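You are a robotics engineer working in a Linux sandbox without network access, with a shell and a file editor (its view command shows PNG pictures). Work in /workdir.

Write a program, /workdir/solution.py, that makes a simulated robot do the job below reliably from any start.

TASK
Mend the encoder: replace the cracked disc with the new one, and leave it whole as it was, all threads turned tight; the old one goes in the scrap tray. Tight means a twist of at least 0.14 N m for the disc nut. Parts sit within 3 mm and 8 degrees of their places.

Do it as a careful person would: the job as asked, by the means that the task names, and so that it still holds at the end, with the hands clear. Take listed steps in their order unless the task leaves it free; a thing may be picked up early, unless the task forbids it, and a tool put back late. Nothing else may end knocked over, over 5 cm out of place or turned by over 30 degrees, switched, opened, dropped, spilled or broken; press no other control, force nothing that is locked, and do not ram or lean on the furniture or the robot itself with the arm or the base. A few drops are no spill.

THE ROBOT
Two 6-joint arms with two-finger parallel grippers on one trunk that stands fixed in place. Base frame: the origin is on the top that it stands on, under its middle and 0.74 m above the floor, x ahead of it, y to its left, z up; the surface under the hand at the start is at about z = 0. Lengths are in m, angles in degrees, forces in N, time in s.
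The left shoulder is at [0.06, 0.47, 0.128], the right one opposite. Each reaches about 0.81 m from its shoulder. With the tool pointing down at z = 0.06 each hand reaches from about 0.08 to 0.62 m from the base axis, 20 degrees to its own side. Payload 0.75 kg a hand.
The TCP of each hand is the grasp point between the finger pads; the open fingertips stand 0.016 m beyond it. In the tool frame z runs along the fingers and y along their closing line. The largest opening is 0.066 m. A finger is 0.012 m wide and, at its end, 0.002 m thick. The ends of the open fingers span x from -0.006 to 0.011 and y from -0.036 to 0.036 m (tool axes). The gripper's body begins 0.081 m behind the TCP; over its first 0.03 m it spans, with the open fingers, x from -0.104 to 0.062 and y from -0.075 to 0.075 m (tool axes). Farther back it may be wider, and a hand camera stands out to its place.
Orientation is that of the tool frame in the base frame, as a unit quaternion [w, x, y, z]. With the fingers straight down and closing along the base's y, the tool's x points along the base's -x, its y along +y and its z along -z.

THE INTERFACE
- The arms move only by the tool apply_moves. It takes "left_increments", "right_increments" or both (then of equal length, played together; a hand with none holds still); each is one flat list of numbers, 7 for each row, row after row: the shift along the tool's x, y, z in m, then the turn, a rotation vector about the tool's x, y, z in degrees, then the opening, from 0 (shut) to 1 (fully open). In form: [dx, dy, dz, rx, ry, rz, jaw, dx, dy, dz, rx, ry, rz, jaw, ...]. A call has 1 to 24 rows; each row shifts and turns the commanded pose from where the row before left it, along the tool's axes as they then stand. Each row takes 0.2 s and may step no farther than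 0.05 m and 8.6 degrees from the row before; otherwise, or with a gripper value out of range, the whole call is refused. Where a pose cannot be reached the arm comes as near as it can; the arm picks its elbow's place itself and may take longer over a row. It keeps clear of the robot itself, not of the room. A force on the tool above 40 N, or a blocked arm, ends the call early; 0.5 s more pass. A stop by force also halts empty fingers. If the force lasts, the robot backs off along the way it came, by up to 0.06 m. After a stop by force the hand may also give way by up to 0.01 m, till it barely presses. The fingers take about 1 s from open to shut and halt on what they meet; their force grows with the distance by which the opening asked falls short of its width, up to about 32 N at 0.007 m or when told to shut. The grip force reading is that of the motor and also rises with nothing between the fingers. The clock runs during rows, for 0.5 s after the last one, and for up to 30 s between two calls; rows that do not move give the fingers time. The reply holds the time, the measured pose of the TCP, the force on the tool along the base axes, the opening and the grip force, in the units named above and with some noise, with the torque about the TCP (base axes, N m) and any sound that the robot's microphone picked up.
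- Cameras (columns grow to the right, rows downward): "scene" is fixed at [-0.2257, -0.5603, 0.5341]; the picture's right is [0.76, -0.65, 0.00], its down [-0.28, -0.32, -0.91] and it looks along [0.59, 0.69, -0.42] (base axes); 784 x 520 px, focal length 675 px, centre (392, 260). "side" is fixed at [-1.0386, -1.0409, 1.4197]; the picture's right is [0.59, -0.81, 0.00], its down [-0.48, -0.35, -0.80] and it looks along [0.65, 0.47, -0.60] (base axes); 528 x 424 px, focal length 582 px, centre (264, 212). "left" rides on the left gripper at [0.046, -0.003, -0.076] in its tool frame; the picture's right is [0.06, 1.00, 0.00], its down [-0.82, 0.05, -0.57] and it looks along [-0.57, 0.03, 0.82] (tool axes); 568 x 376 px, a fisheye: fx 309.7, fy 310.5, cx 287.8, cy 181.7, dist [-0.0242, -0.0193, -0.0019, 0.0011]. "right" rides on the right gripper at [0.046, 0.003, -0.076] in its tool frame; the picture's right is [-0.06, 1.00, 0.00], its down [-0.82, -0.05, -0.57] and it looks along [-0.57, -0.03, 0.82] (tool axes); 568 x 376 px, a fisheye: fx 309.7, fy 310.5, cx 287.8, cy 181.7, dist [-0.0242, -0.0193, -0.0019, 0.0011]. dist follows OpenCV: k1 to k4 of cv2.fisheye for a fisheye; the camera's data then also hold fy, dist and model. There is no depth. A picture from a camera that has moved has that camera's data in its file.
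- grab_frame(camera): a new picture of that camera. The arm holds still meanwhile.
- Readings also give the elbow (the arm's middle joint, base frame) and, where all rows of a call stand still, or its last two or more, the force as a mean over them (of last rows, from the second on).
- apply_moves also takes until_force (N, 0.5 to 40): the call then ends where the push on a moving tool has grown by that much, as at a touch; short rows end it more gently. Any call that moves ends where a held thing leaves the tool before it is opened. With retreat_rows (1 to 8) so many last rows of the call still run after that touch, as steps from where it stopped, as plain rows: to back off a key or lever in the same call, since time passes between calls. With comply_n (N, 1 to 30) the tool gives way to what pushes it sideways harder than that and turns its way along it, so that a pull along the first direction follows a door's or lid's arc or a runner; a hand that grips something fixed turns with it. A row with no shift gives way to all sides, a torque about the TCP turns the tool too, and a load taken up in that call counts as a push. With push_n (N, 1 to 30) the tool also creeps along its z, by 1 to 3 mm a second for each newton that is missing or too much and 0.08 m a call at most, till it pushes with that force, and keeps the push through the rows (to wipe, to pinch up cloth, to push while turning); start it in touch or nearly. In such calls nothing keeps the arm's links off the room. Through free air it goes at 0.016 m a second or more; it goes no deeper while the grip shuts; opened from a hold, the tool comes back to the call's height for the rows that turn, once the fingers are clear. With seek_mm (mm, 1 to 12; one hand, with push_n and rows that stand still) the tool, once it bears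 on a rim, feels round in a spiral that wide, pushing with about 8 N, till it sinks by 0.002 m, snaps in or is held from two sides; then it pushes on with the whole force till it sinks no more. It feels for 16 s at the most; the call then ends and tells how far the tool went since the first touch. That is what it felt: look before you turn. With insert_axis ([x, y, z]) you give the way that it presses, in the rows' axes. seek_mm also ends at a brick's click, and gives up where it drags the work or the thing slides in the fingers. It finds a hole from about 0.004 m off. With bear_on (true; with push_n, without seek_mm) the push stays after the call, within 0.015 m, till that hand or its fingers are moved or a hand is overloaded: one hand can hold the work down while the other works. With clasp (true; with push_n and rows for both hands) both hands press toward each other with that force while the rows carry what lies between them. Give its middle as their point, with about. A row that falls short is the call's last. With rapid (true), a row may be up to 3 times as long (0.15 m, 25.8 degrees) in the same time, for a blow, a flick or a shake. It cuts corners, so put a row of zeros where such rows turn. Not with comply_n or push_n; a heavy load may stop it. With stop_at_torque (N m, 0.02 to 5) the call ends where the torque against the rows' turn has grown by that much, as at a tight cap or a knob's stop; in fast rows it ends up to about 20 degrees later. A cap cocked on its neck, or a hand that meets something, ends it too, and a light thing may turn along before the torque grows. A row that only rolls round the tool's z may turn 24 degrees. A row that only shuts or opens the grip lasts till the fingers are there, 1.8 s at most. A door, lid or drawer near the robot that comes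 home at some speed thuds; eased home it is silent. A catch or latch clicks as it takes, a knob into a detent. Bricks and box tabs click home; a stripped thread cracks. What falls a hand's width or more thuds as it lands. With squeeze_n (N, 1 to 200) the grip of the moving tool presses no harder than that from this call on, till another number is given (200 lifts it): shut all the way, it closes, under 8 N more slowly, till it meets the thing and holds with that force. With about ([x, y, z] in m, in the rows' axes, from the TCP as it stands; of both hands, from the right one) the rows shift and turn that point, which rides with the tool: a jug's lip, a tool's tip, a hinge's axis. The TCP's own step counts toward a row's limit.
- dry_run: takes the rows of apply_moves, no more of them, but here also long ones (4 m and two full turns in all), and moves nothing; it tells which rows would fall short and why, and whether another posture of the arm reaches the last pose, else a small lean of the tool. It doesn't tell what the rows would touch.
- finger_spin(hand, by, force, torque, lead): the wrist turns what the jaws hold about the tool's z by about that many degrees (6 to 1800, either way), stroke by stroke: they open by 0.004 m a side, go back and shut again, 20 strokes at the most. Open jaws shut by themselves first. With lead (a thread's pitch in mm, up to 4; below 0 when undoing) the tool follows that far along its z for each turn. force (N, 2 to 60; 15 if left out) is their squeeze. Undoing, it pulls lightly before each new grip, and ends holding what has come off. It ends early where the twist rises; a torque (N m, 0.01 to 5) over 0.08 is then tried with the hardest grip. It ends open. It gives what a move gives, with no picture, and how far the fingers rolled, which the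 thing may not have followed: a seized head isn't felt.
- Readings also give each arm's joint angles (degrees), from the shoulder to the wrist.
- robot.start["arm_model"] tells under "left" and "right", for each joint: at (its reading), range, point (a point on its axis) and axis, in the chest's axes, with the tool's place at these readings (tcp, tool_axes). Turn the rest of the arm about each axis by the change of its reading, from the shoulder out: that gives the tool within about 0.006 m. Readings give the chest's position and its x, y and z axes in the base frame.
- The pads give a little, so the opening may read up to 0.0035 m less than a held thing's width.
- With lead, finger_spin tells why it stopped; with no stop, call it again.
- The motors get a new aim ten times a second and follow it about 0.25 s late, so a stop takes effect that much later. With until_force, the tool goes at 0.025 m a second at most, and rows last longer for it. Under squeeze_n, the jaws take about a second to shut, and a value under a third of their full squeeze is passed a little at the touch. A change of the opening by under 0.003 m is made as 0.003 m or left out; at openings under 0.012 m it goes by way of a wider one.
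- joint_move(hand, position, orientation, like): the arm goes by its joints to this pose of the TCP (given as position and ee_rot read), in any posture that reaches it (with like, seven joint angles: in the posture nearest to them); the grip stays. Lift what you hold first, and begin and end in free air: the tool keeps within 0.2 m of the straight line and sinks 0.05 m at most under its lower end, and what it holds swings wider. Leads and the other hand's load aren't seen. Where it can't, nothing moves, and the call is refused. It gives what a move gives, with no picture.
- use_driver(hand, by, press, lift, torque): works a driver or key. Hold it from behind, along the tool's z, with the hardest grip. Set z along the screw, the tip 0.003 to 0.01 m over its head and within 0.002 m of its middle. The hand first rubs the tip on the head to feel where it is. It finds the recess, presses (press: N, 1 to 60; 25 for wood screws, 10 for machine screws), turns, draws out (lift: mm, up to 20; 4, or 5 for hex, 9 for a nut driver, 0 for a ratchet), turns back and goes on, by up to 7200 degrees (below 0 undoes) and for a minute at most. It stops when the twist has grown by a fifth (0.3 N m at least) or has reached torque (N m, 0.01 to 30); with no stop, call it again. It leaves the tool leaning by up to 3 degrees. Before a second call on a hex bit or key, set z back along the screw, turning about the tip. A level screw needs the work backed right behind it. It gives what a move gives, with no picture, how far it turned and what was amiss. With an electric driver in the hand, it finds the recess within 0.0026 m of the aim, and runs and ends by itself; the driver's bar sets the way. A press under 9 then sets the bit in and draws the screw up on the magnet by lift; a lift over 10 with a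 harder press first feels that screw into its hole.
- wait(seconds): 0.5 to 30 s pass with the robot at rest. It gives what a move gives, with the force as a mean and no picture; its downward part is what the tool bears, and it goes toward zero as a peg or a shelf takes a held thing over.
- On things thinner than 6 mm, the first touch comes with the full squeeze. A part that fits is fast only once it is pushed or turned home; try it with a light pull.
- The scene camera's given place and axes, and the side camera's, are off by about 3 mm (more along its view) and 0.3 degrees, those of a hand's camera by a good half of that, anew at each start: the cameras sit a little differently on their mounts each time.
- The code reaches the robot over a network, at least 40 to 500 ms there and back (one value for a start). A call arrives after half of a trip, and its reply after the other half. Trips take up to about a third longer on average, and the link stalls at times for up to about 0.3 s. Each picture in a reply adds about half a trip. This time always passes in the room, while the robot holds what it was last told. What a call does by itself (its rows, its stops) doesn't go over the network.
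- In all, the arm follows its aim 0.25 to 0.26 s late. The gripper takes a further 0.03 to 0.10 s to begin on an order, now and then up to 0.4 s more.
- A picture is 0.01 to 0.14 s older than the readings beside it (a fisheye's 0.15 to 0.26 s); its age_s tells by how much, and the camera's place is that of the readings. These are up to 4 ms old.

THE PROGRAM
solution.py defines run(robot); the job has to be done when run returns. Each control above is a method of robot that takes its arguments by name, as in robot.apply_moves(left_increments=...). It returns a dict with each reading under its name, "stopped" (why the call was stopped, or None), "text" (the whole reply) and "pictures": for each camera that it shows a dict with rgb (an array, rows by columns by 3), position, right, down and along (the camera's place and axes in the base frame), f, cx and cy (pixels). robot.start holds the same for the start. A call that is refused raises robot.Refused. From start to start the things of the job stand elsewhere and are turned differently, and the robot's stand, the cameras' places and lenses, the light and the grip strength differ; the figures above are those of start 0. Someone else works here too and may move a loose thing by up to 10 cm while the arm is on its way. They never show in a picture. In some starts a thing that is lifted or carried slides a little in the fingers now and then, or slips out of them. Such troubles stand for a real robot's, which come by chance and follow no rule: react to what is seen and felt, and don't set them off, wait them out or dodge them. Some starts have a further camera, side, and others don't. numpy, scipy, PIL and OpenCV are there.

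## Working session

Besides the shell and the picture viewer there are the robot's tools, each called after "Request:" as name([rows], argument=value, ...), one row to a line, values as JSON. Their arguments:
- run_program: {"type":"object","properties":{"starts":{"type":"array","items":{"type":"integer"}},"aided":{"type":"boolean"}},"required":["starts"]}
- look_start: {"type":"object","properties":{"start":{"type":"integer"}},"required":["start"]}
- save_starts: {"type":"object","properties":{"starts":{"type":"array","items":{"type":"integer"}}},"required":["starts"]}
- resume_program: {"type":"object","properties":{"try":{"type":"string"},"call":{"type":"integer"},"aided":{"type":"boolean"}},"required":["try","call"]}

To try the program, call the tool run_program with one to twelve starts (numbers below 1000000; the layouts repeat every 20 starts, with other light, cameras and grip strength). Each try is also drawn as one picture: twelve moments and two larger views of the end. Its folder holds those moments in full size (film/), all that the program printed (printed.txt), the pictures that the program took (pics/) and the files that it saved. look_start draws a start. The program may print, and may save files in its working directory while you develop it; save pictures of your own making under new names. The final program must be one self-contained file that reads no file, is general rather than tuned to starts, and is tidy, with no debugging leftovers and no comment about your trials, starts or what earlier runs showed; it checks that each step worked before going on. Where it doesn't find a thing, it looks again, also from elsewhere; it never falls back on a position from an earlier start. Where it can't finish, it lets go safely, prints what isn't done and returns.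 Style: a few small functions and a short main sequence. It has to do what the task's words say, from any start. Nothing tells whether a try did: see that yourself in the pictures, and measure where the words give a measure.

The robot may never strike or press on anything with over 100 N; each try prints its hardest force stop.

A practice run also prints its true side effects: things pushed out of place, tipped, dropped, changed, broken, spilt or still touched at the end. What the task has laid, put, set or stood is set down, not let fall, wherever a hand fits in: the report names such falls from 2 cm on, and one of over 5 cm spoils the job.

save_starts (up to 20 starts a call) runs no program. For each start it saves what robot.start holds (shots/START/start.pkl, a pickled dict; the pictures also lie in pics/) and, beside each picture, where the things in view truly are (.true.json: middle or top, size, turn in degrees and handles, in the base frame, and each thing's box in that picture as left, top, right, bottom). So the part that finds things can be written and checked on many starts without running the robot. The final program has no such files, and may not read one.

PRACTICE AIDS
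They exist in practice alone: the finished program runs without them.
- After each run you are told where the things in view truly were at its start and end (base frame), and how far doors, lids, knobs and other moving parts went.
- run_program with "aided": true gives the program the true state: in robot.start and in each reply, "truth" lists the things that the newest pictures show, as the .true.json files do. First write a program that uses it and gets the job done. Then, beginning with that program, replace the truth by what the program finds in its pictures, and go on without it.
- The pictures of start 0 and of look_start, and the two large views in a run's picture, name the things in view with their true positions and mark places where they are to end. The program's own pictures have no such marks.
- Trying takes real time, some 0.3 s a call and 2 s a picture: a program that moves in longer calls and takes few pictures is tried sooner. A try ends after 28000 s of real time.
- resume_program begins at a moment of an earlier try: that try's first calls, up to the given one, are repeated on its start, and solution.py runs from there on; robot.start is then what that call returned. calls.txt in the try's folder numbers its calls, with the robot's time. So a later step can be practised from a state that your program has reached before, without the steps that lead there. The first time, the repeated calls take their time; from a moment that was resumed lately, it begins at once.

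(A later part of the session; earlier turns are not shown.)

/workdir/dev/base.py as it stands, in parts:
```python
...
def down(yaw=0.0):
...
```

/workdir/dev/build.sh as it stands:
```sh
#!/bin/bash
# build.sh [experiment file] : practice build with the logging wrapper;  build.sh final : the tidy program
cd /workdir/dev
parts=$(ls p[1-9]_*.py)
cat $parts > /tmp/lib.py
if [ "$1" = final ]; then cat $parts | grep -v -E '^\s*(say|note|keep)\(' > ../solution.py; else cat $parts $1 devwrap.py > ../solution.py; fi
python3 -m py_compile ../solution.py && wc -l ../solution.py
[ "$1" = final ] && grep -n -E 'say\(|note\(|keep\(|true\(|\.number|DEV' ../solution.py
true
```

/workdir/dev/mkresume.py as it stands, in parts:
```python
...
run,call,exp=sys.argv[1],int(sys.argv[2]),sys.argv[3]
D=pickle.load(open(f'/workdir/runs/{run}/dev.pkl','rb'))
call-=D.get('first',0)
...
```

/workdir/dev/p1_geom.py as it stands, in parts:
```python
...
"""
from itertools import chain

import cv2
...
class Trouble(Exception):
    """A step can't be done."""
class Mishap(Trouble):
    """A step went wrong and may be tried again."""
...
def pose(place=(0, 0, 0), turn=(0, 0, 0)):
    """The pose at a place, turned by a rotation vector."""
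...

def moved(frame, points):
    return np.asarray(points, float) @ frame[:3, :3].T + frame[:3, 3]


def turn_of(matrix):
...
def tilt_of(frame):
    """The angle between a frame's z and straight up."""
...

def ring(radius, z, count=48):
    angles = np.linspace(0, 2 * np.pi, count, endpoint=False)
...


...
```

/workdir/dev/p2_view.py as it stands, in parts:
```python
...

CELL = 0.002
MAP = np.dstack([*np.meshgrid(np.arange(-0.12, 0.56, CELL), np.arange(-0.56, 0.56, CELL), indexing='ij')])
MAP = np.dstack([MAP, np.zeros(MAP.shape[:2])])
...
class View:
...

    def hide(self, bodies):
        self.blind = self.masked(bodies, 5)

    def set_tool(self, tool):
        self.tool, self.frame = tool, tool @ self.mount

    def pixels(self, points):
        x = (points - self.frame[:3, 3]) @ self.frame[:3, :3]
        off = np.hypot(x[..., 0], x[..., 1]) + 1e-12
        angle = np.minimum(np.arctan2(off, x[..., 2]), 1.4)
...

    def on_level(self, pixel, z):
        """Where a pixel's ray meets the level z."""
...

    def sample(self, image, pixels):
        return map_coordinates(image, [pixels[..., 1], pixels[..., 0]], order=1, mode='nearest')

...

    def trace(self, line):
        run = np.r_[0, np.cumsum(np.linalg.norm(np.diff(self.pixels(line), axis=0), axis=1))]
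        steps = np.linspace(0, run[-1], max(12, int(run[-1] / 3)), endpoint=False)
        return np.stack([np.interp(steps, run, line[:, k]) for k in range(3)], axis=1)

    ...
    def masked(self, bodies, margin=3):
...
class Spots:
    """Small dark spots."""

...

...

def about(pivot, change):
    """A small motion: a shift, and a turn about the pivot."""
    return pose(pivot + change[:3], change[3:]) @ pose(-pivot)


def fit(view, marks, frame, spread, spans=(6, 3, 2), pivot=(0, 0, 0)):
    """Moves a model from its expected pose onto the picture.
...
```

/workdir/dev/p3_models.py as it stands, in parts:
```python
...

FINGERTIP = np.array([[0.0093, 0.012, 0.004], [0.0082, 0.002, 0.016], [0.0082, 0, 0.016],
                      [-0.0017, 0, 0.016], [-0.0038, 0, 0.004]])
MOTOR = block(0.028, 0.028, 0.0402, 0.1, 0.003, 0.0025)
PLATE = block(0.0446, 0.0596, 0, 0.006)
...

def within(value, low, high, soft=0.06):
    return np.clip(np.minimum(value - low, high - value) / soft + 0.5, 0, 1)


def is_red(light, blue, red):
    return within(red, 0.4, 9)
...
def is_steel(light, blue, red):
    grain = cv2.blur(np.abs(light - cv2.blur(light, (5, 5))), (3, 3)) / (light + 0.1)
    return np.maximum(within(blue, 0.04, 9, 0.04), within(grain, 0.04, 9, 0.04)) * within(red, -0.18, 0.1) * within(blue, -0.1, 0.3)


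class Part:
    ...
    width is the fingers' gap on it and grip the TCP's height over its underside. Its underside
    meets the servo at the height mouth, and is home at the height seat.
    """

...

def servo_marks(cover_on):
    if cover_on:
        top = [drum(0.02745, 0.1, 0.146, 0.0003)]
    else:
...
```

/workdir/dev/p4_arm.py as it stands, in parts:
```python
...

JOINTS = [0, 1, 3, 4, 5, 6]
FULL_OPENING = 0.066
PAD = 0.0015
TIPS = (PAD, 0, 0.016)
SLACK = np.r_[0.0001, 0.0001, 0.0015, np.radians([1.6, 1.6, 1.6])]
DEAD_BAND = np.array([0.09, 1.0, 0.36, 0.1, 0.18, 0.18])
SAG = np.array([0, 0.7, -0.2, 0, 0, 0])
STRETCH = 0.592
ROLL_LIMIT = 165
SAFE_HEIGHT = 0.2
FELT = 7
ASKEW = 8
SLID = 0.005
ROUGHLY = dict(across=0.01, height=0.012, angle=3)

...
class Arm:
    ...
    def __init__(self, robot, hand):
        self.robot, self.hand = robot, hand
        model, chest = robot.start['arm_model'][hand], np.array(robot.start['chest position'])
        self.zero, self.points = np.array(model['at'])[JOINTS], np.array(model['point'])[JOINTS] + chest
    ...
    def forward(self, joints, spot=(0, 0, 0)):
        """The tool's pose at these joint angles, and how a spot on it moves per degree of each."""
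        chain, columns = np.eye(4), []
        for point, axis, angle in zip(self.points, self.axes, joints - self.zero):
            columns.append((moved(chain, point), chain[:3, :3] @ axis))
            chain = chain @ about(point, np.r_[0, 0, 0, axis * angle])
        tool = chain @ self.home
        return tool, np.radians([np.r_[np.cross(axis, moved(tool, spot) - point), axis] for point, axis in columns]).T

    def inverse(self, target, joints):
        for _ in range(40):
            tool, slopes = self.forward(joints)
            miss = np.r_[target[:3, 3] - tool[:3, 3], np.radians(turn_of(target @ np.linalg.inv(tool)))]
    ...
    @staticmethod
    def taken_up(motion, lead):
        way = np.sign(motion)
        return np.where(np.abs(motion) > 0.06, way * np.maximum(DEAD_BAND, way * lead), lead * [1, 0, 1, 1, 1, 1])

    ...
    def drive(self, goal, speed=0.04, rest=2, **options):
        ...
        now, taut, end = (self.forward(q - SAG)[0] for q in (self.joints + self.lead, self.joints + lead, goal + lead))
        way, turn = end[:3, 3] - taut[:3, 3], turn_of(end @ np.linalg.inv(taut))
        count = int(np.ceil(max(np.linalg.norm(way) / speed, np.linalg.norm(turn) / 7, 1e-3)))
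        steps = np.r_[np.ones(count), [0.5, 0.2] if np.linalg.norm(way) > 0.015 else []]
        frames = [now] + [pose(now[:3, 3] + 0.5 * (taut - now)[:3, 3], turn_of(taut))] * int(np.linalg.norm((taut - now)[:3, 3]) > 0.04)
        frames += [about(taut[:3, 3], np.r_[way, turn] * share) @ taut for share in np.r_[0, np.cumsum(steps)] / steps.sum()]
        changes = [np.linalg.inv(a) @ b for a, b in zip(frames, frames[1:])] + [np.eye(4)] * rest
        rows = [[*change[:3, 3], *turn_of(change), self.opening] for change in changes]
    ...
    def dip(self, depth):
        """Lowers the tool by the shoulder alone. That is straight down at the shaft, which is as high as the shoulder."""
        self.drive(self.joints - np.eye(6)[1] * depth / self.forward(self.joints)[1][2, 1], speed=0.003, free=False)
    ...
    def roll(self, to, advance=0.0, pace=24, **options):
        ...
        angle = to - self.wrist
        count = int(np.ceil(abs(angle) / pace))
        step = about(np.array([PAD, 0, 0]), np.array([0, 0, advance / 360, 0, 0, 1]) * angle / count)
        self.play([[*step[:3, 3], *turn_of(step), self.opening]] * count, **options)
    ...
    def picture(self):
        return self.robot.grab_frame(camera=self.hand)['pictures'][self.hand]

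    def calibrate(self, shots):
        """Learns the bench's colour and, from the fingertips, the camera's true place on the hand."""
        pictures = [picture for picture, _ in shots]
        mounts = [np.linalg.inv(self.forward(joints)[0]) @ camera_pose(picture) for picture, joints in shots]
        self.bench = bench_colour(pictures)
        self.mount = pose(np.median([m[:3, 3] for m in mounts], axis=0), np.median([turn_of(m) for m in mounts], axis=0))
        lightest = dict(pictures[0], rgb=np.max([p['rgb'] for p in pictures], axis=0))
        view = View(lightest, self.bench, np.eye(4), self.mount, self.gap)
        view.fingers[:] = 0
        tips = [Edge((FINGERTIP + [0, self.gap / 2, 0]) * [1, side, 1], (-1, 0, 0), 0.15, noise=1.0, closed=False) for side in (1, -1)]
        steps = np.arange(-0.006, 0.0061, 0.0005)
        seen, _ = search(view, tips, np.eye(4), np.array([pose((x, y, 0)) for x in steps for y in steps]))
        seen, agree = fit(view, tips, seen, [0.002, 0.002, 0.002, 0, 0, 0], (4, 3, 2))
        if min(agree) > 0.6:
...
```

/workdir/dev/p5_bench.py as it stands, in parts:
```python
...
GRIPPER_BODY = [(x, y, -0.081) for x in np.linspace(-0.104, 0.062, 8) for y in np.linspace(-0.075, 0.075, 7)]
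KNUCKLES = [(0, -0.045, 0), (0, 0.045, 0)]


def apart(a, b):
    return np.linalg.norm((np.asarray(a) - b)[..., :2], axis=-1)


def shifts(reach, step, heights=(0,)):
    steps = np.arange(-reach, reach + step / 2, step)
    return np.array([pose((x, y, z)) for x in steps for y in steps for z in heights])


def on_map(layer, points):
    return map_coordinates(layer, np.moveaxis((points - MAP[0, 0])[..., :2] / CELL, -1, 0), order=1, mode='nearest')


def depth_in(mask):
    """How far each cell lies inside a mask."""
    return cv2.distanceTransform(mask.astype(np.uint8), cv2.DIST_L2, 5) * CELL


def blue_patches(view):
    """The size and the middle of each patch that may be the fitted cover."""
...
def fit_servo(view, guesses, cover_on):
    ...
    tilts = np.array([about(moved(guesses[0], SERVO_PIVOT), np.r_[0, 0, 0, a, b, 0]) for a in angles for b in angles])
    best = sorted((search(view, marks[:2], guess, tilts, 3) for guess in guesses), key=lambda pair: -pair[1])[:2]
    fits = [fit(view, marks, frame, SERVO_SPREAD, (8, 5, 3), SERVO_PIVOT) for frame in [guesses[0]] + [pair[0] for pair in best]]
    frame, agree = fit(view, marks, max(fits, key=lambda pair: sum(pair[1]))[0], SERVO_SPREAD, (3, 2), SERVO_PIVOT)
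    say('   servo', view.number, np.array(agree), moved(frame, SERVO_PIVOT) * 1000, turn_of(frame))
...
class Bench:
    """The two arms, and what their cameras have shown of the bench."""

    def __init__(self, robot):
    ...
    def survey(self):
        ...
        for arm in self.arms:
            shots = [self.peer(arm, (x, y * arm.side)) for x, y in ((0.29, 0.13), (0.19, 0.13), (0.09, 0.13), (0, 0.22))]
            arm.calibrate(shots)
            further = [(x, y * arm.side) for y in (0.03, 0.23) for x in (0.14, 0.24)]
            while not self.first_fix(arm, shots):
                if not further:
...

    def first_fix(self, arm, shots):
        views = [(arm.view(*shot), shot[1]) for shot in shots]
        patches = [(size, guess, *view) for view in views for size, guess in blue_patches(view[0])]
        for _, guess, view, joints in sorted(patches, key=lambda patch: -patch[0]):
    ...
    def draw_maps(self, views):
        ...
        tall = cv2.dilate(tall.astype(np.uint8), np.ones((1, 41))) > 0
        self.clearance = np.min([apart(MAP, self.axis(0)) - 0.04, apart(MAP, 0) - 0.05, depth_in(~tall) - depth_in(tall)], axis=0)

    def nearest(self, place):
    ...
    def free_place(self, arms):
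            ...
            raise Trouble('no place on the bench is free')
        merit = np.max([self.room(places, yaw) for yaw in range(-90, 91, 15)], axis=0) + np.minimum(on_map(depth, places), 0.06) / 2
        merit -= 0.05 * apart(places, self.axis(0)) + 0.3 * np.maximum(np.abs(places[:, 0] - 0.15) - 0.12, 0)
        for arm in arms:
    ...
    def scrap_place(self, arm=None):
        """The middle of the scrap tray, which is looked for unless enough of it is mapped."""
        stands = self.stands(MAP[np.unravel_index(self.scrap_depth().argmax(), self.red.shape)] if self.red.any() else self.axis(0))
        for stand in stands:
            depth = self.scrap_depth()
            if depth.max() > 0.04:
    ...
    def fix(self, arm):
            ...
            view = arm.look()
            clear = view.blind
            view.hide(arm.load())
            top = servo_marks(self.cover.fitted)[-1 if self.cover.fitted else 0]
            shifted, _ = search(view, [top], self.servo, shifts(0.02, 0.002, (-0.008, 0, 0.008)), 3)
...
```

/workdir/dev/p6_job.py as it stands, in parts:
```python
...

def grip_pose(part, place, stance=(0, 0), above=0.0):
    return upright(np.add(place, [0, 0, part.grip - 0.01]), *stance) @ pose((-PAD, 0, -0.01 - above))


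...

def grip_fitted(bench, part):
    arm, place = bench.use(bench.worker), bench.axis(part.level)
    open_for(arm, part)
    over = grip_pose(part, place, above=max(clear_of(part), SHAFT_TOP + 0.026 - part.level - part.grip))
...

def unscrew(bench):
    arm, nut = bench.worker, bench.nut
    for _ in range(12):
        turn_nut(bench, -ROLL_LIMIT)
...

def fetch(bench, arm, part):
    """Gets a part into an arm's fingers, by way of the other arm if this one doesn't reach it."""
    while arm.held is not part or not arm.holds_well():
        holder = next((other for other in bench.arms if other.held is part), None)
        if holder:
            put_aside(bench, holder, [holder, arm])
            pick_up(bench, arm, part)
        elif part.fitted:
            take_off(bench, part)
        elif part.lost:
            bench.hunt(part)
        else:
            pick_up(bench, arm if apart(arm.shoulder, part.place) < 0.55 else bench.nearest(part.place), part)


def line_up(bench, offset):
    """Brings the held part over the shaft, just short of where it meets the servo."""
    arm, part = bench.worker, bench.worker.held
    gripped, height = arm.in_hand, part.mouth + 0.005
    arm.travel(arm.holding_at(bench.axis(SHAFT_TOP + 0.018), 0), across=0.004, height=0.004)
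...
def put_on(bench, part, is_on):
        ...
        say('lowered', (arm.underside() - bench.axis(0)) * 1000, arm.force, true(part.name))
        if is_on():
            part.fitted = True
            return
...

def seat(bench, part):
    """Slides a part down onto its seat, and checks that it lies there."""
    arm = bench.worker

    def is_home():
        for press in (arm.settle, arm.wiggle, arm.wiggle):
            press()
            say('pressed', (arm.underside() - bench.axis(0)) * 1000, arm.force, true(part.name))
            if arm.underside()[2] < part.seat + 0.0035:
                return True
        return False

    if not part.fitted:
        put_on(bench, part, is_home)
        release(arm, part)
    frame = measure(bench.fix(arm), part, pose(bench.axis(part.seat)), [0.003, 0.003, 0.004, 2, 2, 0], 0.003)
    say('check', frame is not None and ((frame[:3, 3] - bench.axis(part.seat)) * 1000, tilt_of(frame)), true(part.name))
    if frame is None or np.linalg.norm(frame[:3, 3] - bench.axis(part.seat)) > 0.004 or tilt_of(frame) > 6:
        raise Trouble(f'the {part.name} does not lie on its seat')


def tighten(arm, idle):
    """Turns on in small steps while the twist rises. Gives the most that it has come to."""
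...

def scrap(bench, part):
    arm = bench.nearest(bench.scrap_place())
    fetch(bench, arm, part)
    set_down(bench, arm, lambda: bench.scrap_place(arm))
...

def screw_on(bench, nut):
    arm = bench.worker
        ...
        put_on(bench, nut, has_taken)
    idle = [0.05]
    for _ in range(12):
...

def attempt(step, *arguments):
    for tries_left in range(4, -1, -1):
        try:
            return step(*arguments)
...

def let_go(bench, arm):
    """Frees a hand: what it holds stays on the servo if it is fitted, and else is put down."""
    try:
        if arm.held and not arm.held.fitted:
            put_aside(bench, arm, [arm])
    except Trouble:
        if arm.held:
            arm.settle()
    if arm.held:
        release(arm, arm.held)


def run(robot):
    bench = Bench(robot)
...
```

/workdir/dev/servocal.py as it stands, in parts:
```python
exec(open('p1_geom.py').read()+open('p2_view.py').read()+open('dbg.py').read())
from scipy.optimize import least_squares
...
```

```bash
cd /workdir/runs; sed -n '/check/,$p' 036_start715/log.txt | grep -v "servo [0-9]" | cut -c1-230; grep -h twist\ 0.*\\[ 03[56]*/log.txt | grep -v stroke | cut -c1-220
```

```text
[311s #167] scrap check [(array([298., 170.,   0.]), array([0.06], dtype=float32))]
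[311s #167] stance new disc (0, 0) 0.03
[319s #171]    sight 29 new disc [ 306. -232.] [0.97] 0.97
[319s #171]    measure 29 new disc [1.   0.94 0.74 0.84] [ 306.78 -232.44    2.13] [-0.1  -0.13  0.  ]
[321s #173]    measure 30 new disc [1.   1.   0.67 0.6 ] [ 307.08 -232.1     2.17] [-0.24 -0.66 -0.  ]
[326s #175] grip new disc gap 16.8 [ 1.73  0.54 20.79]
[334s #180]    measure 31 new disc [0.89 0.7  0.59 0.93] [279.98 -64.03 154.76] [-0.44  0.51  0.18]
[334s #180] line up [ 0.36  2.53 14.76] [-0.44  0.51  0.18] in hand [ 1.46 -0.08 19.12] ([0.274, -0.068, 0.162], -64.0, 1)
[338s #183]    measure 32 new disc [0.97 0.7  0.58 1.  ] [278.94 -66.17 140.52] [-0.73  1.49  0.13]
[338s #183] line up [-0.68  0.39  0.52] [-0.73  1.49  0.13] in hand [ 1.68 -0.07 18.52] ([0.274, -0.07, 0.147], -65.0, 1)
[342s #185] lowered [ -1.19  -0.52 127.89] [-2.2 -3.7 -0.2] ([0.274, -0.071, 0.135], -65.0, 3)
[351s #190] pressed [  0.34  -0.08 112.83] [-0.5 -0.5  1.4] ([0.275, -0.07, 0.12], -65.0, 2)
[354s #193]    measure 33 new disc [0.98 0.83 0.81 0.78] [279.6  -66.83 113.11] [-0.13  1.14  0.  ]
[354s #193] check (array([-0.02, -0.27,  0.11]), np.float64(1.1438257095520468)) ([0.275, -0.07, 0.12], -64.0, 0)
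[354s #193] stance nut (75, 0) 0.01514224663757632
[364s #198]    sight 34 nut [136. -62.] [0.89] 0.89
[364s #198]    measure 34 nut [0.71 1.   1.  ] [136.58 -63.22  -0.25] [ 0.16 -0.04  0.  ]
[367s #200]    measure 35 nut [0. 0. 0.] [139.58 -65.22  -0.25] [ 0.16 -0.04  0.  ]
[367s #200] PRINT Once more, as the nut is not where it was.
[373s #203]    sight 36 nut [ 94. -10.] [0.89] 0.89
[373s #203]    measure 36 nut [1. 1. 1.] [ 93.41 -11.07   0.27] [ 0.07 -0.02  0.  ]
[373s #203] found nut [ 93.41 -11.07   0.  ] ([0.09, -0.016, 0.007], 149.0, 0)
[373s #203] stance nut (0, 15) 0.0025
[378s #206]    sight 37 nut [ 94. -10.] [0.91] 0.91
[378s #206]    measure 37 nut [1. 1. 1.] [93.76 -9.56 -1.87] [-0.    0.01  0.  ]
[384s #210]    measure 38 nut [0.97 1.   1.  ] [93.84 -9.44 -0.7 ] [-0.08 -0.46 -0.  ]
[387s #212] grip nut gap 21.0 [ 0.    0.66 18.05]
[394s #216] choose [136. -64.   0.] [136. -64.   0.]
[413s #225] set down nut [134.26 -70.67  -0.88] [-0.6 -4.9 -0.5] ([0.131, -0.077, 0.007], -135.0, 1)
[417s #227] stance nut (75, 0) 0.015481757677011161
[419s #229]    sight 40 nut [136. -68.] [0.92] 0.92
[419s #229]    measure 40 nut [0.72 1.   1.  ] [135.14 -70.07  -0.32] [ 0.15 -0.07  0.  ]
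[423s #232]    measure 41 nut [0.98 1.   1.  ] [134.76 -69.93   0.49] [ 0.14 -0.05 -0.  ]
[428s #235] grip nut gap 21.0 [ 2.46  0.18 20.39]
[440s #241]    measure 42 nut [0.99 0.86 0.93] [280.26 -65.8  151.05] [ 0.38  0.87 -0.47]
[440s #241] line up [ 0.64  0.76 11.05] [ 0.38  0.87 -0.47] in hand [ 2.62 -0.22 21.09] ([0.275, -0.069, 0.158], 150.0, 1)
[445s #245]    measure 43 nut [0.99 0.95 0.94] [279.89 -66.96 138.1 ] [ 0.43  0.82 -0.65]
[445s #245] line up [ 0.27 -0.4  -1.9 ] [ 0.43  0.82 -0.65] in hand [ 2.51 -0.22 21.24] ([0.275, -0.07, 0.145], 149.0, 1)
[449s #247] lowered [  0.61   0.17 132.48] [-1.  -3.6  9.5] ([0.275, -0.07, 0.139], 150.0, 0)
[453s #248] stroke level 132.2 twist -0.05 gap 21.0 [ -0.55  -0.01 131.62] ([0.275, -0.07, 0.139], 47.0, 0)
[470s #259] grip nut gap 20.6 [ 1.25 -0.33 19.58]
[480s #260] stroke level 131.3 twist -0.03 gap 20.6 [ -0.24   0.03 131.43] ([0.275, -0.07, 0.138], 79.0, 0)
[488s #264] grip nut gap 20.6 [ 1.12 -0.08 18.49]
[498s #265] stroke level 130.4 twist -0.05 gap 20.6 [ -0.16   0.18 130.41] ([0.275, -0.07, 0.137], 114.0, 0)
[505s #269] grip nut gap 20.6 [ 1.28 -0.34 17.58]
[516s #270] stroke level 129.5 twist -0.04 gap 20.3 [ -0.49  -0.41 129.6 ] ([0.275, -0.07, 0.136], 151.0, 0)
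[525s #275] grip nut gap 20.3 [ 1.82 -1.14 17.97]
[536s #276] stroke level 128.6 twist -0.04 gap 20.3 [ -0.22   0.48 130.47] ([0.275, -0.07, 0.136], -178.0, 0)
[544s #281] grip nut gap 20.3 [ 0.65 -0.4  20.83]
[552s #282] stroke level 127.6 twist -0.02 gap 20.3 [ -0.2   -0.07 127.44] ([0.275, -0.07, 0.135], -147.0, 0)
[560s #286] grip nut gap 20.3 [ 1.96 -0.5  19.59]
[566s #287]   # 287 stopped in row 20 (right hand): the torque grew by the amount asked; the commanded pose is now the measured one
[566s #287] stroke level 127.0 twist 0.14 gap 20.6 [ -0.04  -0.   127.08] ([0.275, -0.07, 0.134], -37.0, 0)
[570s #291] twist 0.038487249110415206 [0.12 0.18 0.19 0.24] ([0.275, -0.07, 0.134], -45.0, 0)
[576s #294] stance cover (-15, 0) 0.028499999999999998
[583s #299]    sight 44 cover [ 182. -196.] [0.97] 0.97
[583s #299]    measure 44 cover [0.95] [ 176.51 -193.62    0.52] [-0.15 -0.11  0.  ]
[586s #301]    measure 45 cover [0.98] [ 176.72 -192.95    0.84] [-0.08  0.02  0.  ]
[590s #303] grip cover gap 54.2 [ 0.98 -0.85 34.11]
[598s #308]    measure 46 cover [0.88] [279.66 -65.42 150.56] [-0.59  0.03 -0.84]
[598s #308] line up [ 0.04  1.14 37.56] [-0.59  0.03 -0.84] in hand [ 1.4  -0.13 40.62] ([0.275, -0.069, 0.173], -91.0, 0)
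[601s #310]    measure 47 cover [0.92] [279.84 -66.52 112.78] [-0.19  0.08 -0.84]
[601s #310] line up [ 0.22  0.03 -0.22] [-0.19  0.08 -0.84] in hand [ 1.41 -0.11 40.46] ([0.275, -0.07, 0.135], -91.0, 0)
[605s #312] lowered [  0.16   0.01 101.75] [-3.3 -4.8  5.3] ([0.276, -0.07, 0.125], -91.0, 1)
[608s #314] pressed [  0.06   0.11 101.75] [-4.3 -7.2  3.7] ([0.276, -0.07, 0.125], -91.0, 1)
[612s #317]    measure 48 cover [1.] [279.62 -66.56 100.17] [-0.04 -0.14  0.  ]
[612s #317] check (array([0.  , 0.  , 0.17]), np.float64(0.14442318308407426)) ([0.275, -0.07, 0.124], -91.0, 0)
[626s #324] push 16 [ 0.2  2.5 18.3] [0.81 1.14 1.5 ] ([0.275, -0.07, 0.124], -91.0, 1)
[629s #325]   # 325 heard: snap
[629s #325] push 22 [ 1.2  2.3 27.3] [0.54 1.26 0.93] ([0.275, -0.07, 0.123], -91.0, 0)
[633s #327] PRINT The encoder is mended.
[499s #267] twist 0.028115542201428187 [0.17 0.11 0.17 0.22 0.28] ([0.275, -0.07, 0.134], -122.0, 0)
[488s #267] twist 0.02220854059038016 [0.14 0.17 0.16 0.21 0.25] ([0.275, -0.02, 0.134], -122.0, 0)
[526s #277] twist 0.04827834797898068 [0.07 0.14 0.15 0.2  0.25] ([0.275, -0.07, 0.134], -118.0, 0)
[487s #259] twist 0.040231358104846376 [0.07 0.1  0.15 0.17 0.2  0.21] ([0.225, 0.03, 0.134], -117.0, 0)
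[502s #270] twist 0.047779632721202094 [0.17 0.19 0.17 0.22] ([0.275, -0.02, 0.134], -125.0, 0)
[616s #310] twist 0.05165689887559487 [0.12 0.13 0.2  0.21 0.25] ([0.275, -0.07, 0.134], -120.0, 0)
[410s #237] twist 0.03795922928368412 [0.17 0.19 0.21 0.21] ([0.275, 0.03, 0.134], -121.0, 0)
[548s #266] twist 0.025745897198874906 [0.13 0.17 0.16 0.21 0.26] ([0.275, -0.02, 0.134], -118.0, 0)
[505s #266] twist 0.03406718529137152 [ 0.02  0.01  0.01 -0.01] ([0.225, 0.03, 0.135], -142.0, 0)
[519s #276] twist 0.03406718529137152 [0.04 0.02 0.03 0.05] ([0.225, 0.03, 0.135], 168.0, 0)
[540s #288] twist 0.03406718529137152 [0.1  0.12 0.1  0.16 0.16 0.2  0.22] ([0.225, 0.03, 0.134], -122.0, 0)
[490s #265] twist 0.02559618011486403 [0.09 0.12 0.17 0.19 0.24] ([0.275, -0.07, 0.134], -117.0, 0)
[422s #241] twist 0.026500922711489412 [0.11 0.16 0.16 0.2  0.25] ([0.275, 0.08, 0.134], -118.0, 0)
[505s #271] twist 0.032592915374245184 [0.04 0.11 0.17 0.17 0.21 0.23] ([0.125, -0.07, 0.134], -119.0, 0)
[498s #253] twist 0.04888947979790911 [0.04 0.14 0.16 0.17 0.23 0.21] ([0.225, -0.02, 0.134], -122.0, 0)
[475s #268] twist 0.03310631870798219 [0.09 0.09 0.12 0.2  0.2  0.21] ([0.275, -0.07, 0.134], -119.0, 0)
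[524s #259] twist 0.04788454633379377 [0.08 0.06 0.17 0.15 0.16 0.25 0.25] ([0.275, 0.03, 0.134], -121.0, 0)
[570s #291] twist 0.038487249110415206 [0.12 0.18 0.19 0.24] ([0.275, -0.07, 0.134], -45.0, 0)
[480s #266] twist 0.03578487118038472 [0.13 0.11 0.13 0.2  0.23 0.29] ([0.125, -0.02, 0.134], -120.0, 0)
[502s #257] twist 0.042709998100983304 [0.1  0.09 0.12 0.15 0.2  0.2  0.24] ([0.225, -0.07, 0.134], -121.0, 0)
[615s #300] twist 0.03523996832481155 [0.09 0.16 0.14 0.18 0.25] ([0.225, -0.07, 0.134], -119.0, 0)
[499s #279] twist 0.03181802328660431 [0.1  0.12 0.16 0.16 0.23 0.28] ([0.275, -0.07, 0.134], -120.0, 0)
[584s #273] twist 0.052689321417782514 [0.17 0.12 0.17 0.22 0.21] ([0.275, -0.07, 0.134], -121.0, 0)
[571s #300] twist 0.04123060910146094 [0.12 0.17 0.19 0.26] ([0.275, -0.02, 0.134], -120.0, 0)
[479s #284] twist 0.03295321939970497 [0.08 0.11 0.15 0.16 0.19 0.25] ([0.275, -0.07, 0.134], -115.0, 0)
[473s #271] twist 0.030378651977545745 [0.16 0.15 0.18 0.21 0.24] ([0.225, 0.03, 0.134], -122.0, 0)
```

```bash
cd /workdir/dev; mkdir -p keep; for f in p[1-9]_*.py; do cp $f keep/v2_$f; done; ./build.sh final; cp ../solution.py keep/final_v2.py; python3 - <<'E'
import ast,re,collections
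s=open('/workdir/solution.py').read(); t=ast.parse(s)
words=collections.Counter(re.findall(r'[A-Za-z_]\w*',s))
for n in ast.walk(t):
    if isinstance(n,(ast.FunctionDef,ast.ClassDef)) and words[n.name]<2: print('unused',n.name)
    if isinstance(n,ast.FunctionDef) and n.end_lineno-n.lineno>19: print('long',n.name,n.end_lineno-n.lineno+1)
for n in t.body:
    if isinstance(n,ast.Assign):
        for x in n.targets:
            if isinstance(x,ast.Name) and words[x.id]<2: print('unused const',x.id)
print(sum(isinstance(n,ast.FunctionDef) for n in ast.walk(t)),'functions')
for i,l in enumerate(s.split('\n'),1):
    if len(l)>120: print(i,len(l),l.strip()[:90])
E
python3 -m pyflakes ../solution.py 2>&1 | head; which flake8 pylint black
```

```text
1243 ../solution.py
long fit 23
long screw_on 26
unused on_level
142 functions
332 132 return np.maximum(within(blue, 0.04, 9, 0.04), within(grain, 0.04, 9, 0.04)) * within(red,
528 136 frames = [now] + [pose(now[:3, 3] + 0.5 * (taut - now)[:3, 3], turn_of(taut))] * int(np.li
529 125 frames += [about(taut[:3, 3], np.r_[way, turn] * share) @ taut for share in np.r_[0, np.cu
541 122 """Lowers the tool by the shoulder alone. That is straight down at the shaft, which is as 
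598 121 self.mount = pose(np.median([m[:3, 3] for m in mounts], axis=0), np.median([turn_of(m) for
602 135 tips = [Edge((FINGERTIP + [0, self.gap / 2, 0]) * [1, side, 1], (-1, 0, 0), 0.15, noise=1.
704 129 fits = [fit(view, marks, frame, SERVO_SPREAD, (8, 5, 3), SERVO_PIVOT) for frame in [guesse
774 121 shots = [self.peer(arm, (x, y * arm.side)) for x, y in ((0.29, 0.13), (0.19, 0.13), (0.09,
813 130 self.clearance = np.min([apart(MAP, self.axis(0)) - 0.04, apart(MAP, 0) - 0.05, depth_in(~
858 132 merit = np.max([self.room(places, yaw) for yaw in range(-90, 91, 15)], axis=0) + np.minimu
878 132 stands = self.stands(MAP[np.unravel_index(self.scrap_depth().argmax(), self.red.shape)] if
python3.13: No module named pyflakeswhich: no flake8 in (/usr/local/sbin:/usr/local/bin:/usr/sbin:/usr/bin:/sbin:/bin)
which: no pylint in (/usr/local/sbin:/usr/local/bin:/usr/sbin:/usr/bin:/sbin:/bin)
which: no black in (/usr/local/sbin:/usr/local/bin:/usr/sbin:/usr/bin:/sbin:/bin)
```

```bash
cd /workdir/dev; ls ../runs/036_start715/pics | head -20 | tr '\n' ' '; cat ../runs/036_start715/pics/003_right.json | head -c 900; echo; cat > replay.py <<'E'
# replay.py FILE RUN... : feeds recorded replies to a program and compares its commands with the recorded ones
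import sys,pickle,numpy as np,cv2,json,glob,time
class Done(BaseException): pass
class Fake:
    class Refused(Exception): pass
    def __init__(s,run):
        s.D=pickle.load(open(f'/workdir/runs/{run}/dev.pkl','rb')); s.start=s.D['start']; s.n=0; s.run=run; s.worst=0
        s.pics={}
        for v in s.D['views']: s.pics[tuple(v['picture']['position'])]=dict(v['picture'],rgb=cv2.imdecode(v['picture']['rgb'],1))
        s.order=list(s.pics.values())
    def __getattr__(s,name):
        def call(**kw):
            if s.n>=len(s.D['calls']): raise Done('more calls than recorded')
            n,k,r=s.D['calls'][s.n]; s.n+=1
            if n!=name or set(k)!=set(kw): raise Done(f'call {s.n}: {name} {list(kw)} instead of {n} {list(k)}')
            for key in k:
                if 'incr' in key:
                    if len(k[key])!=len(kw[key]): raise Done(f'call {s.n}: rows differ')
                    d=np.abs((np.reshape(k[key],(-1,7))-np.reshape(kw[key],(-1,7)))*[1000,1000,1000,1,1,1,66]).max(); s.worst=max(s.worst,d)
                    if d>.05: raise Done(f'call {s.n}: differs by {d:.3f}')
                elif k[key]!=kw[key]: raise Done(f'call {s.n}: {key}')
            if name=='grab_frame':
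                j=json.load(open(f'/workdir/runs/{s.run}/pics/{s.n:03d}_{kw["camera"]}.json'))
                p=min(s.order,key=lambda p:np.linalg.norm(np.subtract(p['position'],j['position'])))
                r=dict(r,pictures={kw['camera']:p})
            return r
        return call
for run in sys.argv[2:]:
    g={}; exec(open(sys.argv[1]).read(),g); f=Fake(run); t=time.time()
    try: g['run'](f); print(run,'same',f.n,'of',len(f.D['calls']),f'worst {f.worst:.4f} cpu {time.time()-t:.0f}s')
    except Done as e: print(run,'DIFFERS',e)
E
python3 replay.py keep/final_v2.py 036_start715 036_start842; nproc
```

```text
000_left.json 000_left.png 000_right.json 000_right.png 000_scene.json 000_scene.png 000_side.json 000_side.png 004_right.json 004_right.png 006_right.json 006_right.png 009_right.json 009_right.png 011_right.json 011_right.png 016_left.json 016_left.png 019_left.json 019_left.png 
2cat: ../runs/036_start715/pics/003_right.json: No such file or directory
Traceback (most recent call last):
  File "/workdir/dev/replay.py", line 30, in <module>
    try: g['run'](f); print(run,'same',f.n,'of',len(f.D['calls']),f'worst {f.worst:.4f} cpu {time.time()-t:.0f}s')
         ~~~~~~~~^^^
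  File "<string>", line 1236, in run
  File "<string>", line 1206, in attempt
  File "<string>", line 774, in survey
  File "<string>", line 768, in peer
  File "<string>", line 591, in picture
  File "/workdir/dev/replay.py", line 23, in call
    j=json.load(open(f'/workdir/runs/{s.run}/pics/{s.n:03d}_{kw["camera"]}.json'))
                ~~~~^^^^^^^^^^^^^^^^^^^^^^^^^^^^^^^^^^^^^^^^^^^^^^^^^^^^^^^^^^^^^
FileNotFoundError: [Errno 2] No such file or directory: '/workdir/runs/036_start715/pics/003_right.json'
```

```bash
cd /workdir/dev; python3 - <<'E'
s=open('replay.py').read()
s=s.replace("""                j=json.load(open(f'/workdir/runs/{s.run}/pics/{s.n:03d}_{kw["camera"]}.json'))
""","""                j=json.load(open(s.files.pop(0)))
""").replace("s.order=list(s.pics.values())","s.order=list(s.pics.values()); s.files=[f for f in sorted(glob.glob(f'/workdir/runs/{run}/pics/*.json')) if '/000_' not in f and 'true' not in f]")
open('replay.py','w').write(s)
E
python3 replay.py keep/final_v2.py 036_start715 036_start842
```

```text
Once more, as the nut is not where it was.
The encoder is mended.
036_start715 same 329 of 329 worst 0.0000 cpu 8s
Once more, as the cracked disc is not where it was.
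The encoder is mended.
036_start842 same 333 of 333 worst 0.0000 cpu 8s
```

```bash
cd /workdir/dev; python3 - <<'E'
def edit(name, pairs):
    s=open(name).read()
    for a,b in pairs:
        assert s.count(a)==1,(name,a,s.count(a))
        s=s.replace(a,b)
    open(name,'w').write(s)

edit('p1_geom.py',[
('''def moved(frame, points):''','''def about(pivot, change):
    """A motion: a shift, and a turn about the pivot."""
    return pose(pivot + change[:3], change[3:]) @ pose(-pivot)


def moved(frame, points):'''),
('''def ring(radius, z, count=48):''','''def apart(a, b):
    """The distance between places, seen from above."""
    return np.linalg.norm((np.asarray(a) - b)[..., :2], axis=-1)


def shifts(reach, step, heights=(0,)):
    steps = np.arange(-reach, reach + step / 2, step)
    return np.array([pose((x, y, z)) for x in steps for y in steps for z in heights])


def path(start, end, speed):
    """Poses along the straight way between two poses. A long way ends in shorter steps."""
    way, turn = end[:3, 3] - start[:3, 3], turn_of(end @ np.linalg.inv(start))
    count = int(np.ceil(max(np.linalg.norm(way) / speed, np.linalg.norm(turn) / 7, 1e-3)))
    steps = np.r_[0, np.ones(count), [0.5, 0.2] if np.linalg.norm(way) > 0.015 else []]
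    return [about(start[:3, 3], np.r_[way, turn] * share) @ start for share in np.cumsum(steps) / steps.sum()]


def ring(radius, z, count=48):'''),
])

s=open('p2_view.py').read()
a=s.index('    def on_level('); b=s.index('    def sample(')
s=s[:a]+s[b:]
a=s.index('def about('); b=s.index('def fit(')
s=s[:a]+s[b:]
open('p2_view.py','w').write(s)
edit('p2_view.py',[
('''CELL = 0.002
''','''# The bench as a grid of cells, and the corners of a finger in the tool frame.
CELL = 0.002
'''),
('''    def hide(self, bodies):
        self.blind = self.masked(bodies, 5)

''',''),
('''    def pixels(self, points):
''','''    def pixels(self, points):
        """Where the fisheye shows these points."""
'''),
('''    def trace(self, line):
''','''    def trace(self, line):
        """Points along a line, a few pixels apart."""
'''),
('''    """Small dark spots."""''','''    """Small dark spots, which are matched in the way of an Edge."""'''),
])

edit('p3_models.py',[
('''FINGERTIP = np.array([[0.0093, 0.012, 0.004], [0.0082, 0.002, 0.016], [0.0082, 0, 0.016],
                      [-0.0017, 0, 0.016], [-0.0038, 0, 0.004]])
''','''# The servo's frame has its origin on the bench, under the shaft.
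'''),
('''def is_red(light, blue, red):''','''def is_red(light, blue, red):'''),
('''def within(value, low, high, soft=0.06):
''','''def within(value, low, high, soft=0.06):
    """1 between the bounds and 0 outside them, with a soft change."""
'''),
('''    return np.maximum(within(blue, 0.04, 9, 0.04), within(grain, 0.04, 9, 0.04)) * within(red, -0.18, 0.1) * within(blue, -0.1, 0.3)
''','''    grey = within(red, -0.18, 0.1) * within(blue, -0.1, 0.3)
    return grey * np.maximum(within(blue, 0.04, 9, 0.04), within(grain, 0.04, 9, 0.04))
'''),
('''    meets the servo at the height mouth, and is home at the height seat.
''','''    meets the servo at the height mouth, is home at the height seat, and while fitted stands at level.
'''),
('''def servo_marks(cover_on):
''','''def servo_marks(cover_on):
    """The motor, the plate, its screws and, if it is on, the cover."""
'''),
])

edit('p4_arm.py',[
('''JOINTS = [0, 1, 3, 4, 5, 6]
FULL_OPENING = 0.066
PAD = 0.0015
TIPS = (PAD, 0, 0.016)
SLACK = np.r_[0.0001, 0.0001, 0.0015, np.radians([1.6, 1.6, 1.6])]
DEAD_BAND = np.array([0.09, 1.0, 0.36, 0.1, 0.18, 0.18])
SAG = np.array([0, 0.7, -0.2, 0, 0, 0])
STRETCH = 0.592
ROLL_LIMIT = 165
SAFE_HEIGHT = 0.2
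FELT = 7
ASKEW = 8
SLID = 0.005
ROUGHLY''','''JOINTS = [0, 1, 3, 4, 5, 6]  # the readings of the joints that move
DEAD_BAND = np.array([0.09, 1.0, 0.36, 0.1, 0.18, 0.18])
SAG = np.array([0, 0.7, -0.2, 0, 0, 0])
SLACK = np.r_[0.0001, 0.0001, 0.0015, np.radians([1.6, 1.6, 1.6])]  # the error that spares a stiff joint a move
STRETCH = 0.592  # from the shoulder to the wrist
ROLL_LIMIT = 165
FULL_OPENING = 0.066
PAD = 0.0015  # the pads' middle, along the tool's x
TIPS = (PAD, 0, 0.016)
FINGERTIP = np.array([[0.0093, 0.012, 0.004], [0.0082, 0.002, 0.016], [0.0082, 0, 0.016],
                      [-0.0017, 0, 0.016], [-0.0038, 0, 0.004]])
SAFE_HEIGHT = 0.2  # of the TCP, to pass over the servo
FELT = 7  # N: a touch, told from the joints' friction
ASKEW, SLID = 8, 0.005  # how far a held part may tilt and slide
ROUGHLY'''),
('''        chain, columns = np.eye(4), []
        for point, axis, angle in zip(self.points, self.axes, joints - self.zero):
            columns.append((moved(chain, point), chain[:3, :3] @ axis))
            chain = chain @ about(point, np.r_[0, 0, 0, axis * angle])
        tool = chain @ self.home
''','''        link, columns = np.eye(4), []
        for point, axis, angle in zip(self.points, self.axes, joints - self.zero):
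            columns.append((moved(link, point), link[:3, :3] @ axis))
            link = link @ about(point, np.r_[0, 0, 0, axis * angle])
        tool = link @ self.home
'''),
('''    def inverse(self, target, joints):
''','''    def inverse(self, target, joints):
        """The joint angles for a pose, near these."""
'''),
('''    def taken_up(motion, lead):
''','''    def taken_up(motion, lead):
        """The lead at which the joints will follow this motion."""
'''),
('''        way, turn = end[:3, 3] - taut[:3, 3], turn_of(end @ np.linalg.inv(taut))
        count = int(np.ceil(max(np.linalg.norm(way) / speed, np.linalg.norm(turn) / 7, 1e-3)))
        steps = np.r_[np.ones(count), [0.5, 0.2] if np.linalg.norm(way) > 0.015 else []]
        frames = [now] + [pose(now[:3, 3] + 0.5 * (taut - now)[:3, 3], turn_of(taut))] * int(np.linalg.norm((taut - now)[:3, 3]) > 0.04)
        frames += [about(taut[:3, 3], np.r_[way, turn] * share) @ taut for share in np.r_[0, np.cumsum(steps)] / steps.sum()]
''','''        frames = [now] + path(taut, end, speed)
        if np.linalg.norm((taut - now)[:3, 3]) > 0.04:
            frames.insert(1, pose((now + taut)[:3, 3] / 2, turn_of(taut)))
'''),
('''        """Lowers the tool by the shoulder alone. That is straight down at the shaft, which is as high as the shoulder."""''',
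 '''        """Lowers the tool by the shoulder alone: straight down at the shaft, which is as high as the shoulder."""'''),
('''        count = int(np.ceil(abs(angle) / pace))
''','''        count = int(np.clip(np.ceil(abs(angle) / pace), 1, 24))
'''),
('''        """Learns the bench's colour and, from the fingertips, the camera's true place on the hand."""
''','''        """Learns the bench's colour and the camera's place on the hand."""
'''),
('''        self.mount = pose(np.median([m[:3, 3] for m in mounts], axis=0), np.median([turn_of(m) for m in mounts], axis=0))
        lightest = dict(pictures[0], rgb=np.max([p['rgb'] for p in pictures], axis=0))
        view = View(lightest, self.bench, np.eye(4), self.mount, self.gap)
        view.fingers[:] = 0
        tips = [Edge((FINGERTIP + [0, self.gap / 2, 0]) * [1, side, 1], (-1, 0, 0), 0.15, noise=1.0, closed=False) for side in (1, -1)]
        steps = np.arange(-0.006, 0.0061, 0.0005)
        seen, _ = search(view, tips, np.eye(4), np.array([pose((x, y, 0)) for x in steps for y in steps]))
''','''        self.mount = pose(*np.median([(mount[:3, 3], turn_of(mount)) for mount in mounts], axis=0))
        self.correct_mount(dict(pictures[0], rgb=np.max([picture['rgb'] for picture in pictures], axis=0)))

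    def correct_mount(self, picture):
        """Shifts the camera's place on the hand until the fingertips are where a picture has them."""
        view = View(picture, self.bench, np.eye(4), self.mount, self.gap)
        view.fingers[:] = 0
        tip = FINGERTIP + [0, self.gap / 2, 0]
        tips = [Edge(tip * [1, side, 1], (-1, 0, 0), 0.15, noise=1.0, closed=False) for side in (1, -1)]
        seen, _ = search(view, tips, np.eye(4), shifts(0.006, 0.0005))
'''),
])

s=open('p5_bench.py').read()
a=s.index('def apart('); b=s.index('def on_map(')
s=s[:a]+s[b:]
open('p5_bench.py','w').write(s)
edit('p5_bench.py',[
('''KNUCKLES = [(0, -0.045, 0), (0, 0.045, 0)]
''','''KNUCKLES = [(0, -0.045, 0), (0, 0.045, 0)]
FIRST_LOOKS = [(0.29, 0.13), (0.19, 0.13), (0.09, 0.13), (0, 0.22)]  # with y toward the hand's own side
FURTHER_LOOKS = [(0.14, 0.03), (0.24, 0.03), (0.14, 0.23), (0.24, 0.23)]
'''),
('''    best = sorted((search(view, marks[:2], guess, tilts, 3) for guess in guesses), key=lambda pair: -pair[1])[:2]
    fits = [fit(view, marks, frame, SERVO_SPREAD, (8, 5, 3), SERVO_PIVOT) for frame in [guesses[0]] + [pair[0] for pair in best]]
''','''    found = sorted((search(view, marks[:2], guess, tilts, 3) for guess in guesses), key=lambda pair: -pair[1])
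    frames = [guesses[0]] + [frame for frame, _ in found[:2]]
    fits = [fit(view, marks, frame, SERVO_SPREAD, (8, 5, 3), SERVO_PIVOT) for frame in frames]
'''),
('''            shots = [self.peer(arm, (x, y * arm.side)) for x, y in ((0.29, 0.13), (0.19, 0.13), (0.09, 0.13), (0, 0.22))]
            arm.calibrate(shots)
            further = [(x, y * arm.side) for y in (0.03, 0.23) for x in (0.14, 0.24)]
''','''            shots = [self.peer(arm, (x, y * arm.side)) for x, y in FIRST_LOOKS]
            arm.calibrate(shots)
            further = [(x, y * arm.side) for x, y in FURTHER_LOOKS]
'''),
('''    def first_fix(self, arm, shots):
''','''    def first_fix(self, arm, shots):
        """Sets an arm's bias by the servo, if a shot shows it. The first arm to see it fixes its place."""
'''),
('''        self.clearance = np.min([apart(MAP, self.axis(0)) - 0.04, apart(MAP, 0) - 0.05, depth_in(~tall) - depth_in(tall)], axis=0)
''','''        to_servo, to_trunk = apart(MAP, self.axis(0)) - 0.04, apart(MAP, 0) - 0.05
        self.clearance = np.min([to_servo, to_trunk, depth_in(~tall) - depth_in(tall)], axis=0)
'''),
('''        merit = np.max([self.room(places, yaw) for yaw in range(-90, 91, 15)], axis=0) + np.minimum(on_map(depth, places), 0.06) / 2
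''','''        merit = np.max([self.room(places, yaw) for yaw in range(-90, 91, 15)], axis=0)
        merit += np.minimum(on_map(depth, places), 0.06) / 2
'''),
('''        stands = self.stands(MAP[np.unravel_index(self.scrap_depth().argmax(), self.red.shape)] if self.red.any() else self.axis(0))
        for stand in stands:
''','''        reddest = MAP[np.unravel_index(self.scrap_depth().argmax(), self.red.shape)]
        for stand in self.stands(reddest if self.red.any() else self.axis(0)):
'''),
('''            clear = view.blind
            view.hide(arm.load())
''','''            clear, view.blind = view.blind, view.masked(arm.load(), 5)
'''),
('''    """The two arms, and what their cameras have shown of the bench."""
''','''    """The two arms, and what their cameras have shown of the bench. The worker is the arm nearer the servo."""
'''),
])

s=open('p6_job.py').read()
a=s.index('def fetch('); b=s.index('def line_up(')
s=s[:a]+'''def fetch(bench, arm, part):
    """Gets a part well into an arm's fingers, by way of the other arm if this one doesn't reach it."""
    for _ in range(8):
        holder = next((other for other in bench.arms if other.held is part), None)
        if holder is arm and arm.holds_well():
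            return
        if holder:
            put_aside(bench, holder, [holder, arm])
            pick_up(bench, arm, part)
        elif part.fitted:
            take_off(bench, part)
        elif part.lost:
            bench.hunt(part)
        else:
            pick_up(bench, arm if apart(arm.shoulder, part.place) < 0.55 else bench.nearest(part.place), part)
    raise Trouble(f'the {part.name} could not be gripped well')


'''+s[b:]
a=s.index('def seat('); b=s.index('def tighten(')
s=s[:a]+'''def slides_home(bench, part):
    """Presses the held part lightly toward its seat, and tells whether it got there."""
    arm = bench.worker
    for press in (arm.settle, arm.wiggle, arm.wiggle):
        press()
        say('pressed', (arm.underside() - bench.axis(0)) * 1000, arm.force, true(part.name))
        if arm.underside()[2] < part.seat + 0.0035:
            return True
    return False


def takes_thread(bench, nut):
    """Gives the held nut a first turn, and tells whether it then withstands a light pull."""
    arm, home = bench.worker, bench.worker.wrist
    nut.level = SHAFT_TOP - 0.0025
    turn_nut(bench, ROLL_LIMIT, pace=14, stop_at_torque=0.08)
    if arm.is_stopped(-0.003):
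        return True
    arm.rise(0.01)
    arm.roll(home)
    return False


'''+s[b:]
a=s.index('def screw_on('); b=s.index('    idle = [0.05]')
s=s[:a]+'''def seat(bench, part):
    """Slides a part down onto its seat, and checks that it lies there."""
    arm, home = bench.worker, bench.axis(part.seat)
    if not part.fitted:
        put_on(bench, part, slides_home)
        release(arm, part)
    frame = measure(bench.fix(arm), part, pose(home), [0.003, 0.003, 0.004, 2, 2, 0], 0.003)
    say('check', frame is not None and ((frame[:3, 3] - home) * 1000, tilt_of(frame)), true(part.name))
    if frame is None or np.linalg.norm(frame[:3, 3] - home) > 0.004 or tilt_of(frame) > 6:
        arm.rise(0.01)
        raise Mishap(f'the {part.name} is not seen on its seat')


def screw_on(bench, nut):
    """Turns the nut down stroke by stroke until its twist, less the wrist's own, says that it is tight."""
    arm = bench.worker
    if nut.fitted:
        grip_fitted(bench, nut)
    else:
        put_on(bench, nut, takes_thread)
'''+s[b:]
a=s.index('def let_go('); b=s.index('def run(')
s=s[:a]+'''def let_go(bench, arm):
    """Frees a hand: what it holds stays on the servo if it is fitted, and else is put down."""
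    with suppress(Trouble):
        if arm.held and not arm.held.fitted:
            put_aside(bench, arm, [arm])
    with suppress(Trouble):
        if arm.held and not arm.held.fitted:
            arm.settle()
    if arm.held:
        release(arm, arm.held)


'''+s[b:]
open('p6_job.py','w').write(s)
edit('p6_job.py',[
("        if is_on():\n","        if is_on(bench, part):\n"),
('''def grip_pose(part, place, stance=(0, 0), above=0.0):
''','''def grip_pose(part, place, stance=(0, 0), above=0.0):
    """The tool's pose for gripping a part at a place, with this yaw and lean, or so far short of it."""
'''),
('''def grip_fitted(bench, part):
''','''def grip_fitted(bench, part):
    """Grips a part on the servo, looking at the servo twice on the way down."""
'''),
('''def unscrew(bench):
''','''def unscrew(bench):
    """Turns the nut back stroke by stroke until it follows a light pull."""
'''),
('''def scrap(bench, part):
''','''def scrap(bench, part):
    """Stands a part in the scrap tray, and checks that it is there."""
'''),
('''def attempt(step, *arguments):
''','''def attempt(step, *arguments):
    """Does a step, and does it again after a mishap."""
'''),
('''        let_go(bench, arm)
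        arm.rest()
''','''        with suppress(robot.Refused):
            let_go(bench, arm)
            arm.rest()
'''),
])
edit('p1_geom.py',[("from itertools import chain\n","from contextlib import suppress\nfrom itertools import chain\n")])
E
./build.sh final; awk 'length>120' ../solution.py; python3 replay.py ../solution.py $(cd ../runs; ls -d 035* 036*) | grep -v -E "mended|Once more"
```

```text
1270 ../solution.py
035_start400 same 312 of 312 worst 0.0000 cpu 6s
035_start421 same 310 of 310 worst 0.0000 cpu 6s
035_start442 same 322 of 322 worst 0.0000 cpu 7s
035_start463 same 303 of 303 worst 0.0000 cpu 6s
035_start484 same 314 of 314 worst 0.0000 cpu 7s
035_start505 same 361 of 361 worst 0.0000 cpu 8s
035_start526 same 293 of 293 worst 0.0000 cpu 6s
035_start547 same 320 of 320 worst 0.0000 cpu 7s
035_start568 same 339 of 339 worst 0.0000 cpu 7s
035_start589 same 312 of 312 worst 0.0000 cpu 6s
035_start610 same 292 of 292 worst 0.0000 cpu 6s
035_start631 same 313 of 313 worst 0.0000 cpu 7s
036_start652 same 295 of 295 worst 0.0000 cpu 6s
036_start673 same 318 of 318 worst 0.0000 cpu 7s
036_start694 same 302 of 302 worst 0.0000 cpu 6s
036_start715 same 329 of 329 worst 0.0000 cpu 7s
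036_start736 same 316 of 316 worst 0.0000 cpu 6s
036_start757 same 299 of 299 worst 0.0000 cpu 7s
036_start778 same 346 of 346 worst 0.0000 cpu 8s
036_start799 same 319 of 319 worst 0.0000 cpu 7s
036_start800 same 313 of 313 worst 0.0000 cpu 7s
036_start821 same 359 of 359 worst 0.0000 cpu 7s
036_start842 same 333 of 333 worst 0.0000 cpu 7s
036_start863 same 315 of 315 worst 0.0000 cpu 6s
```

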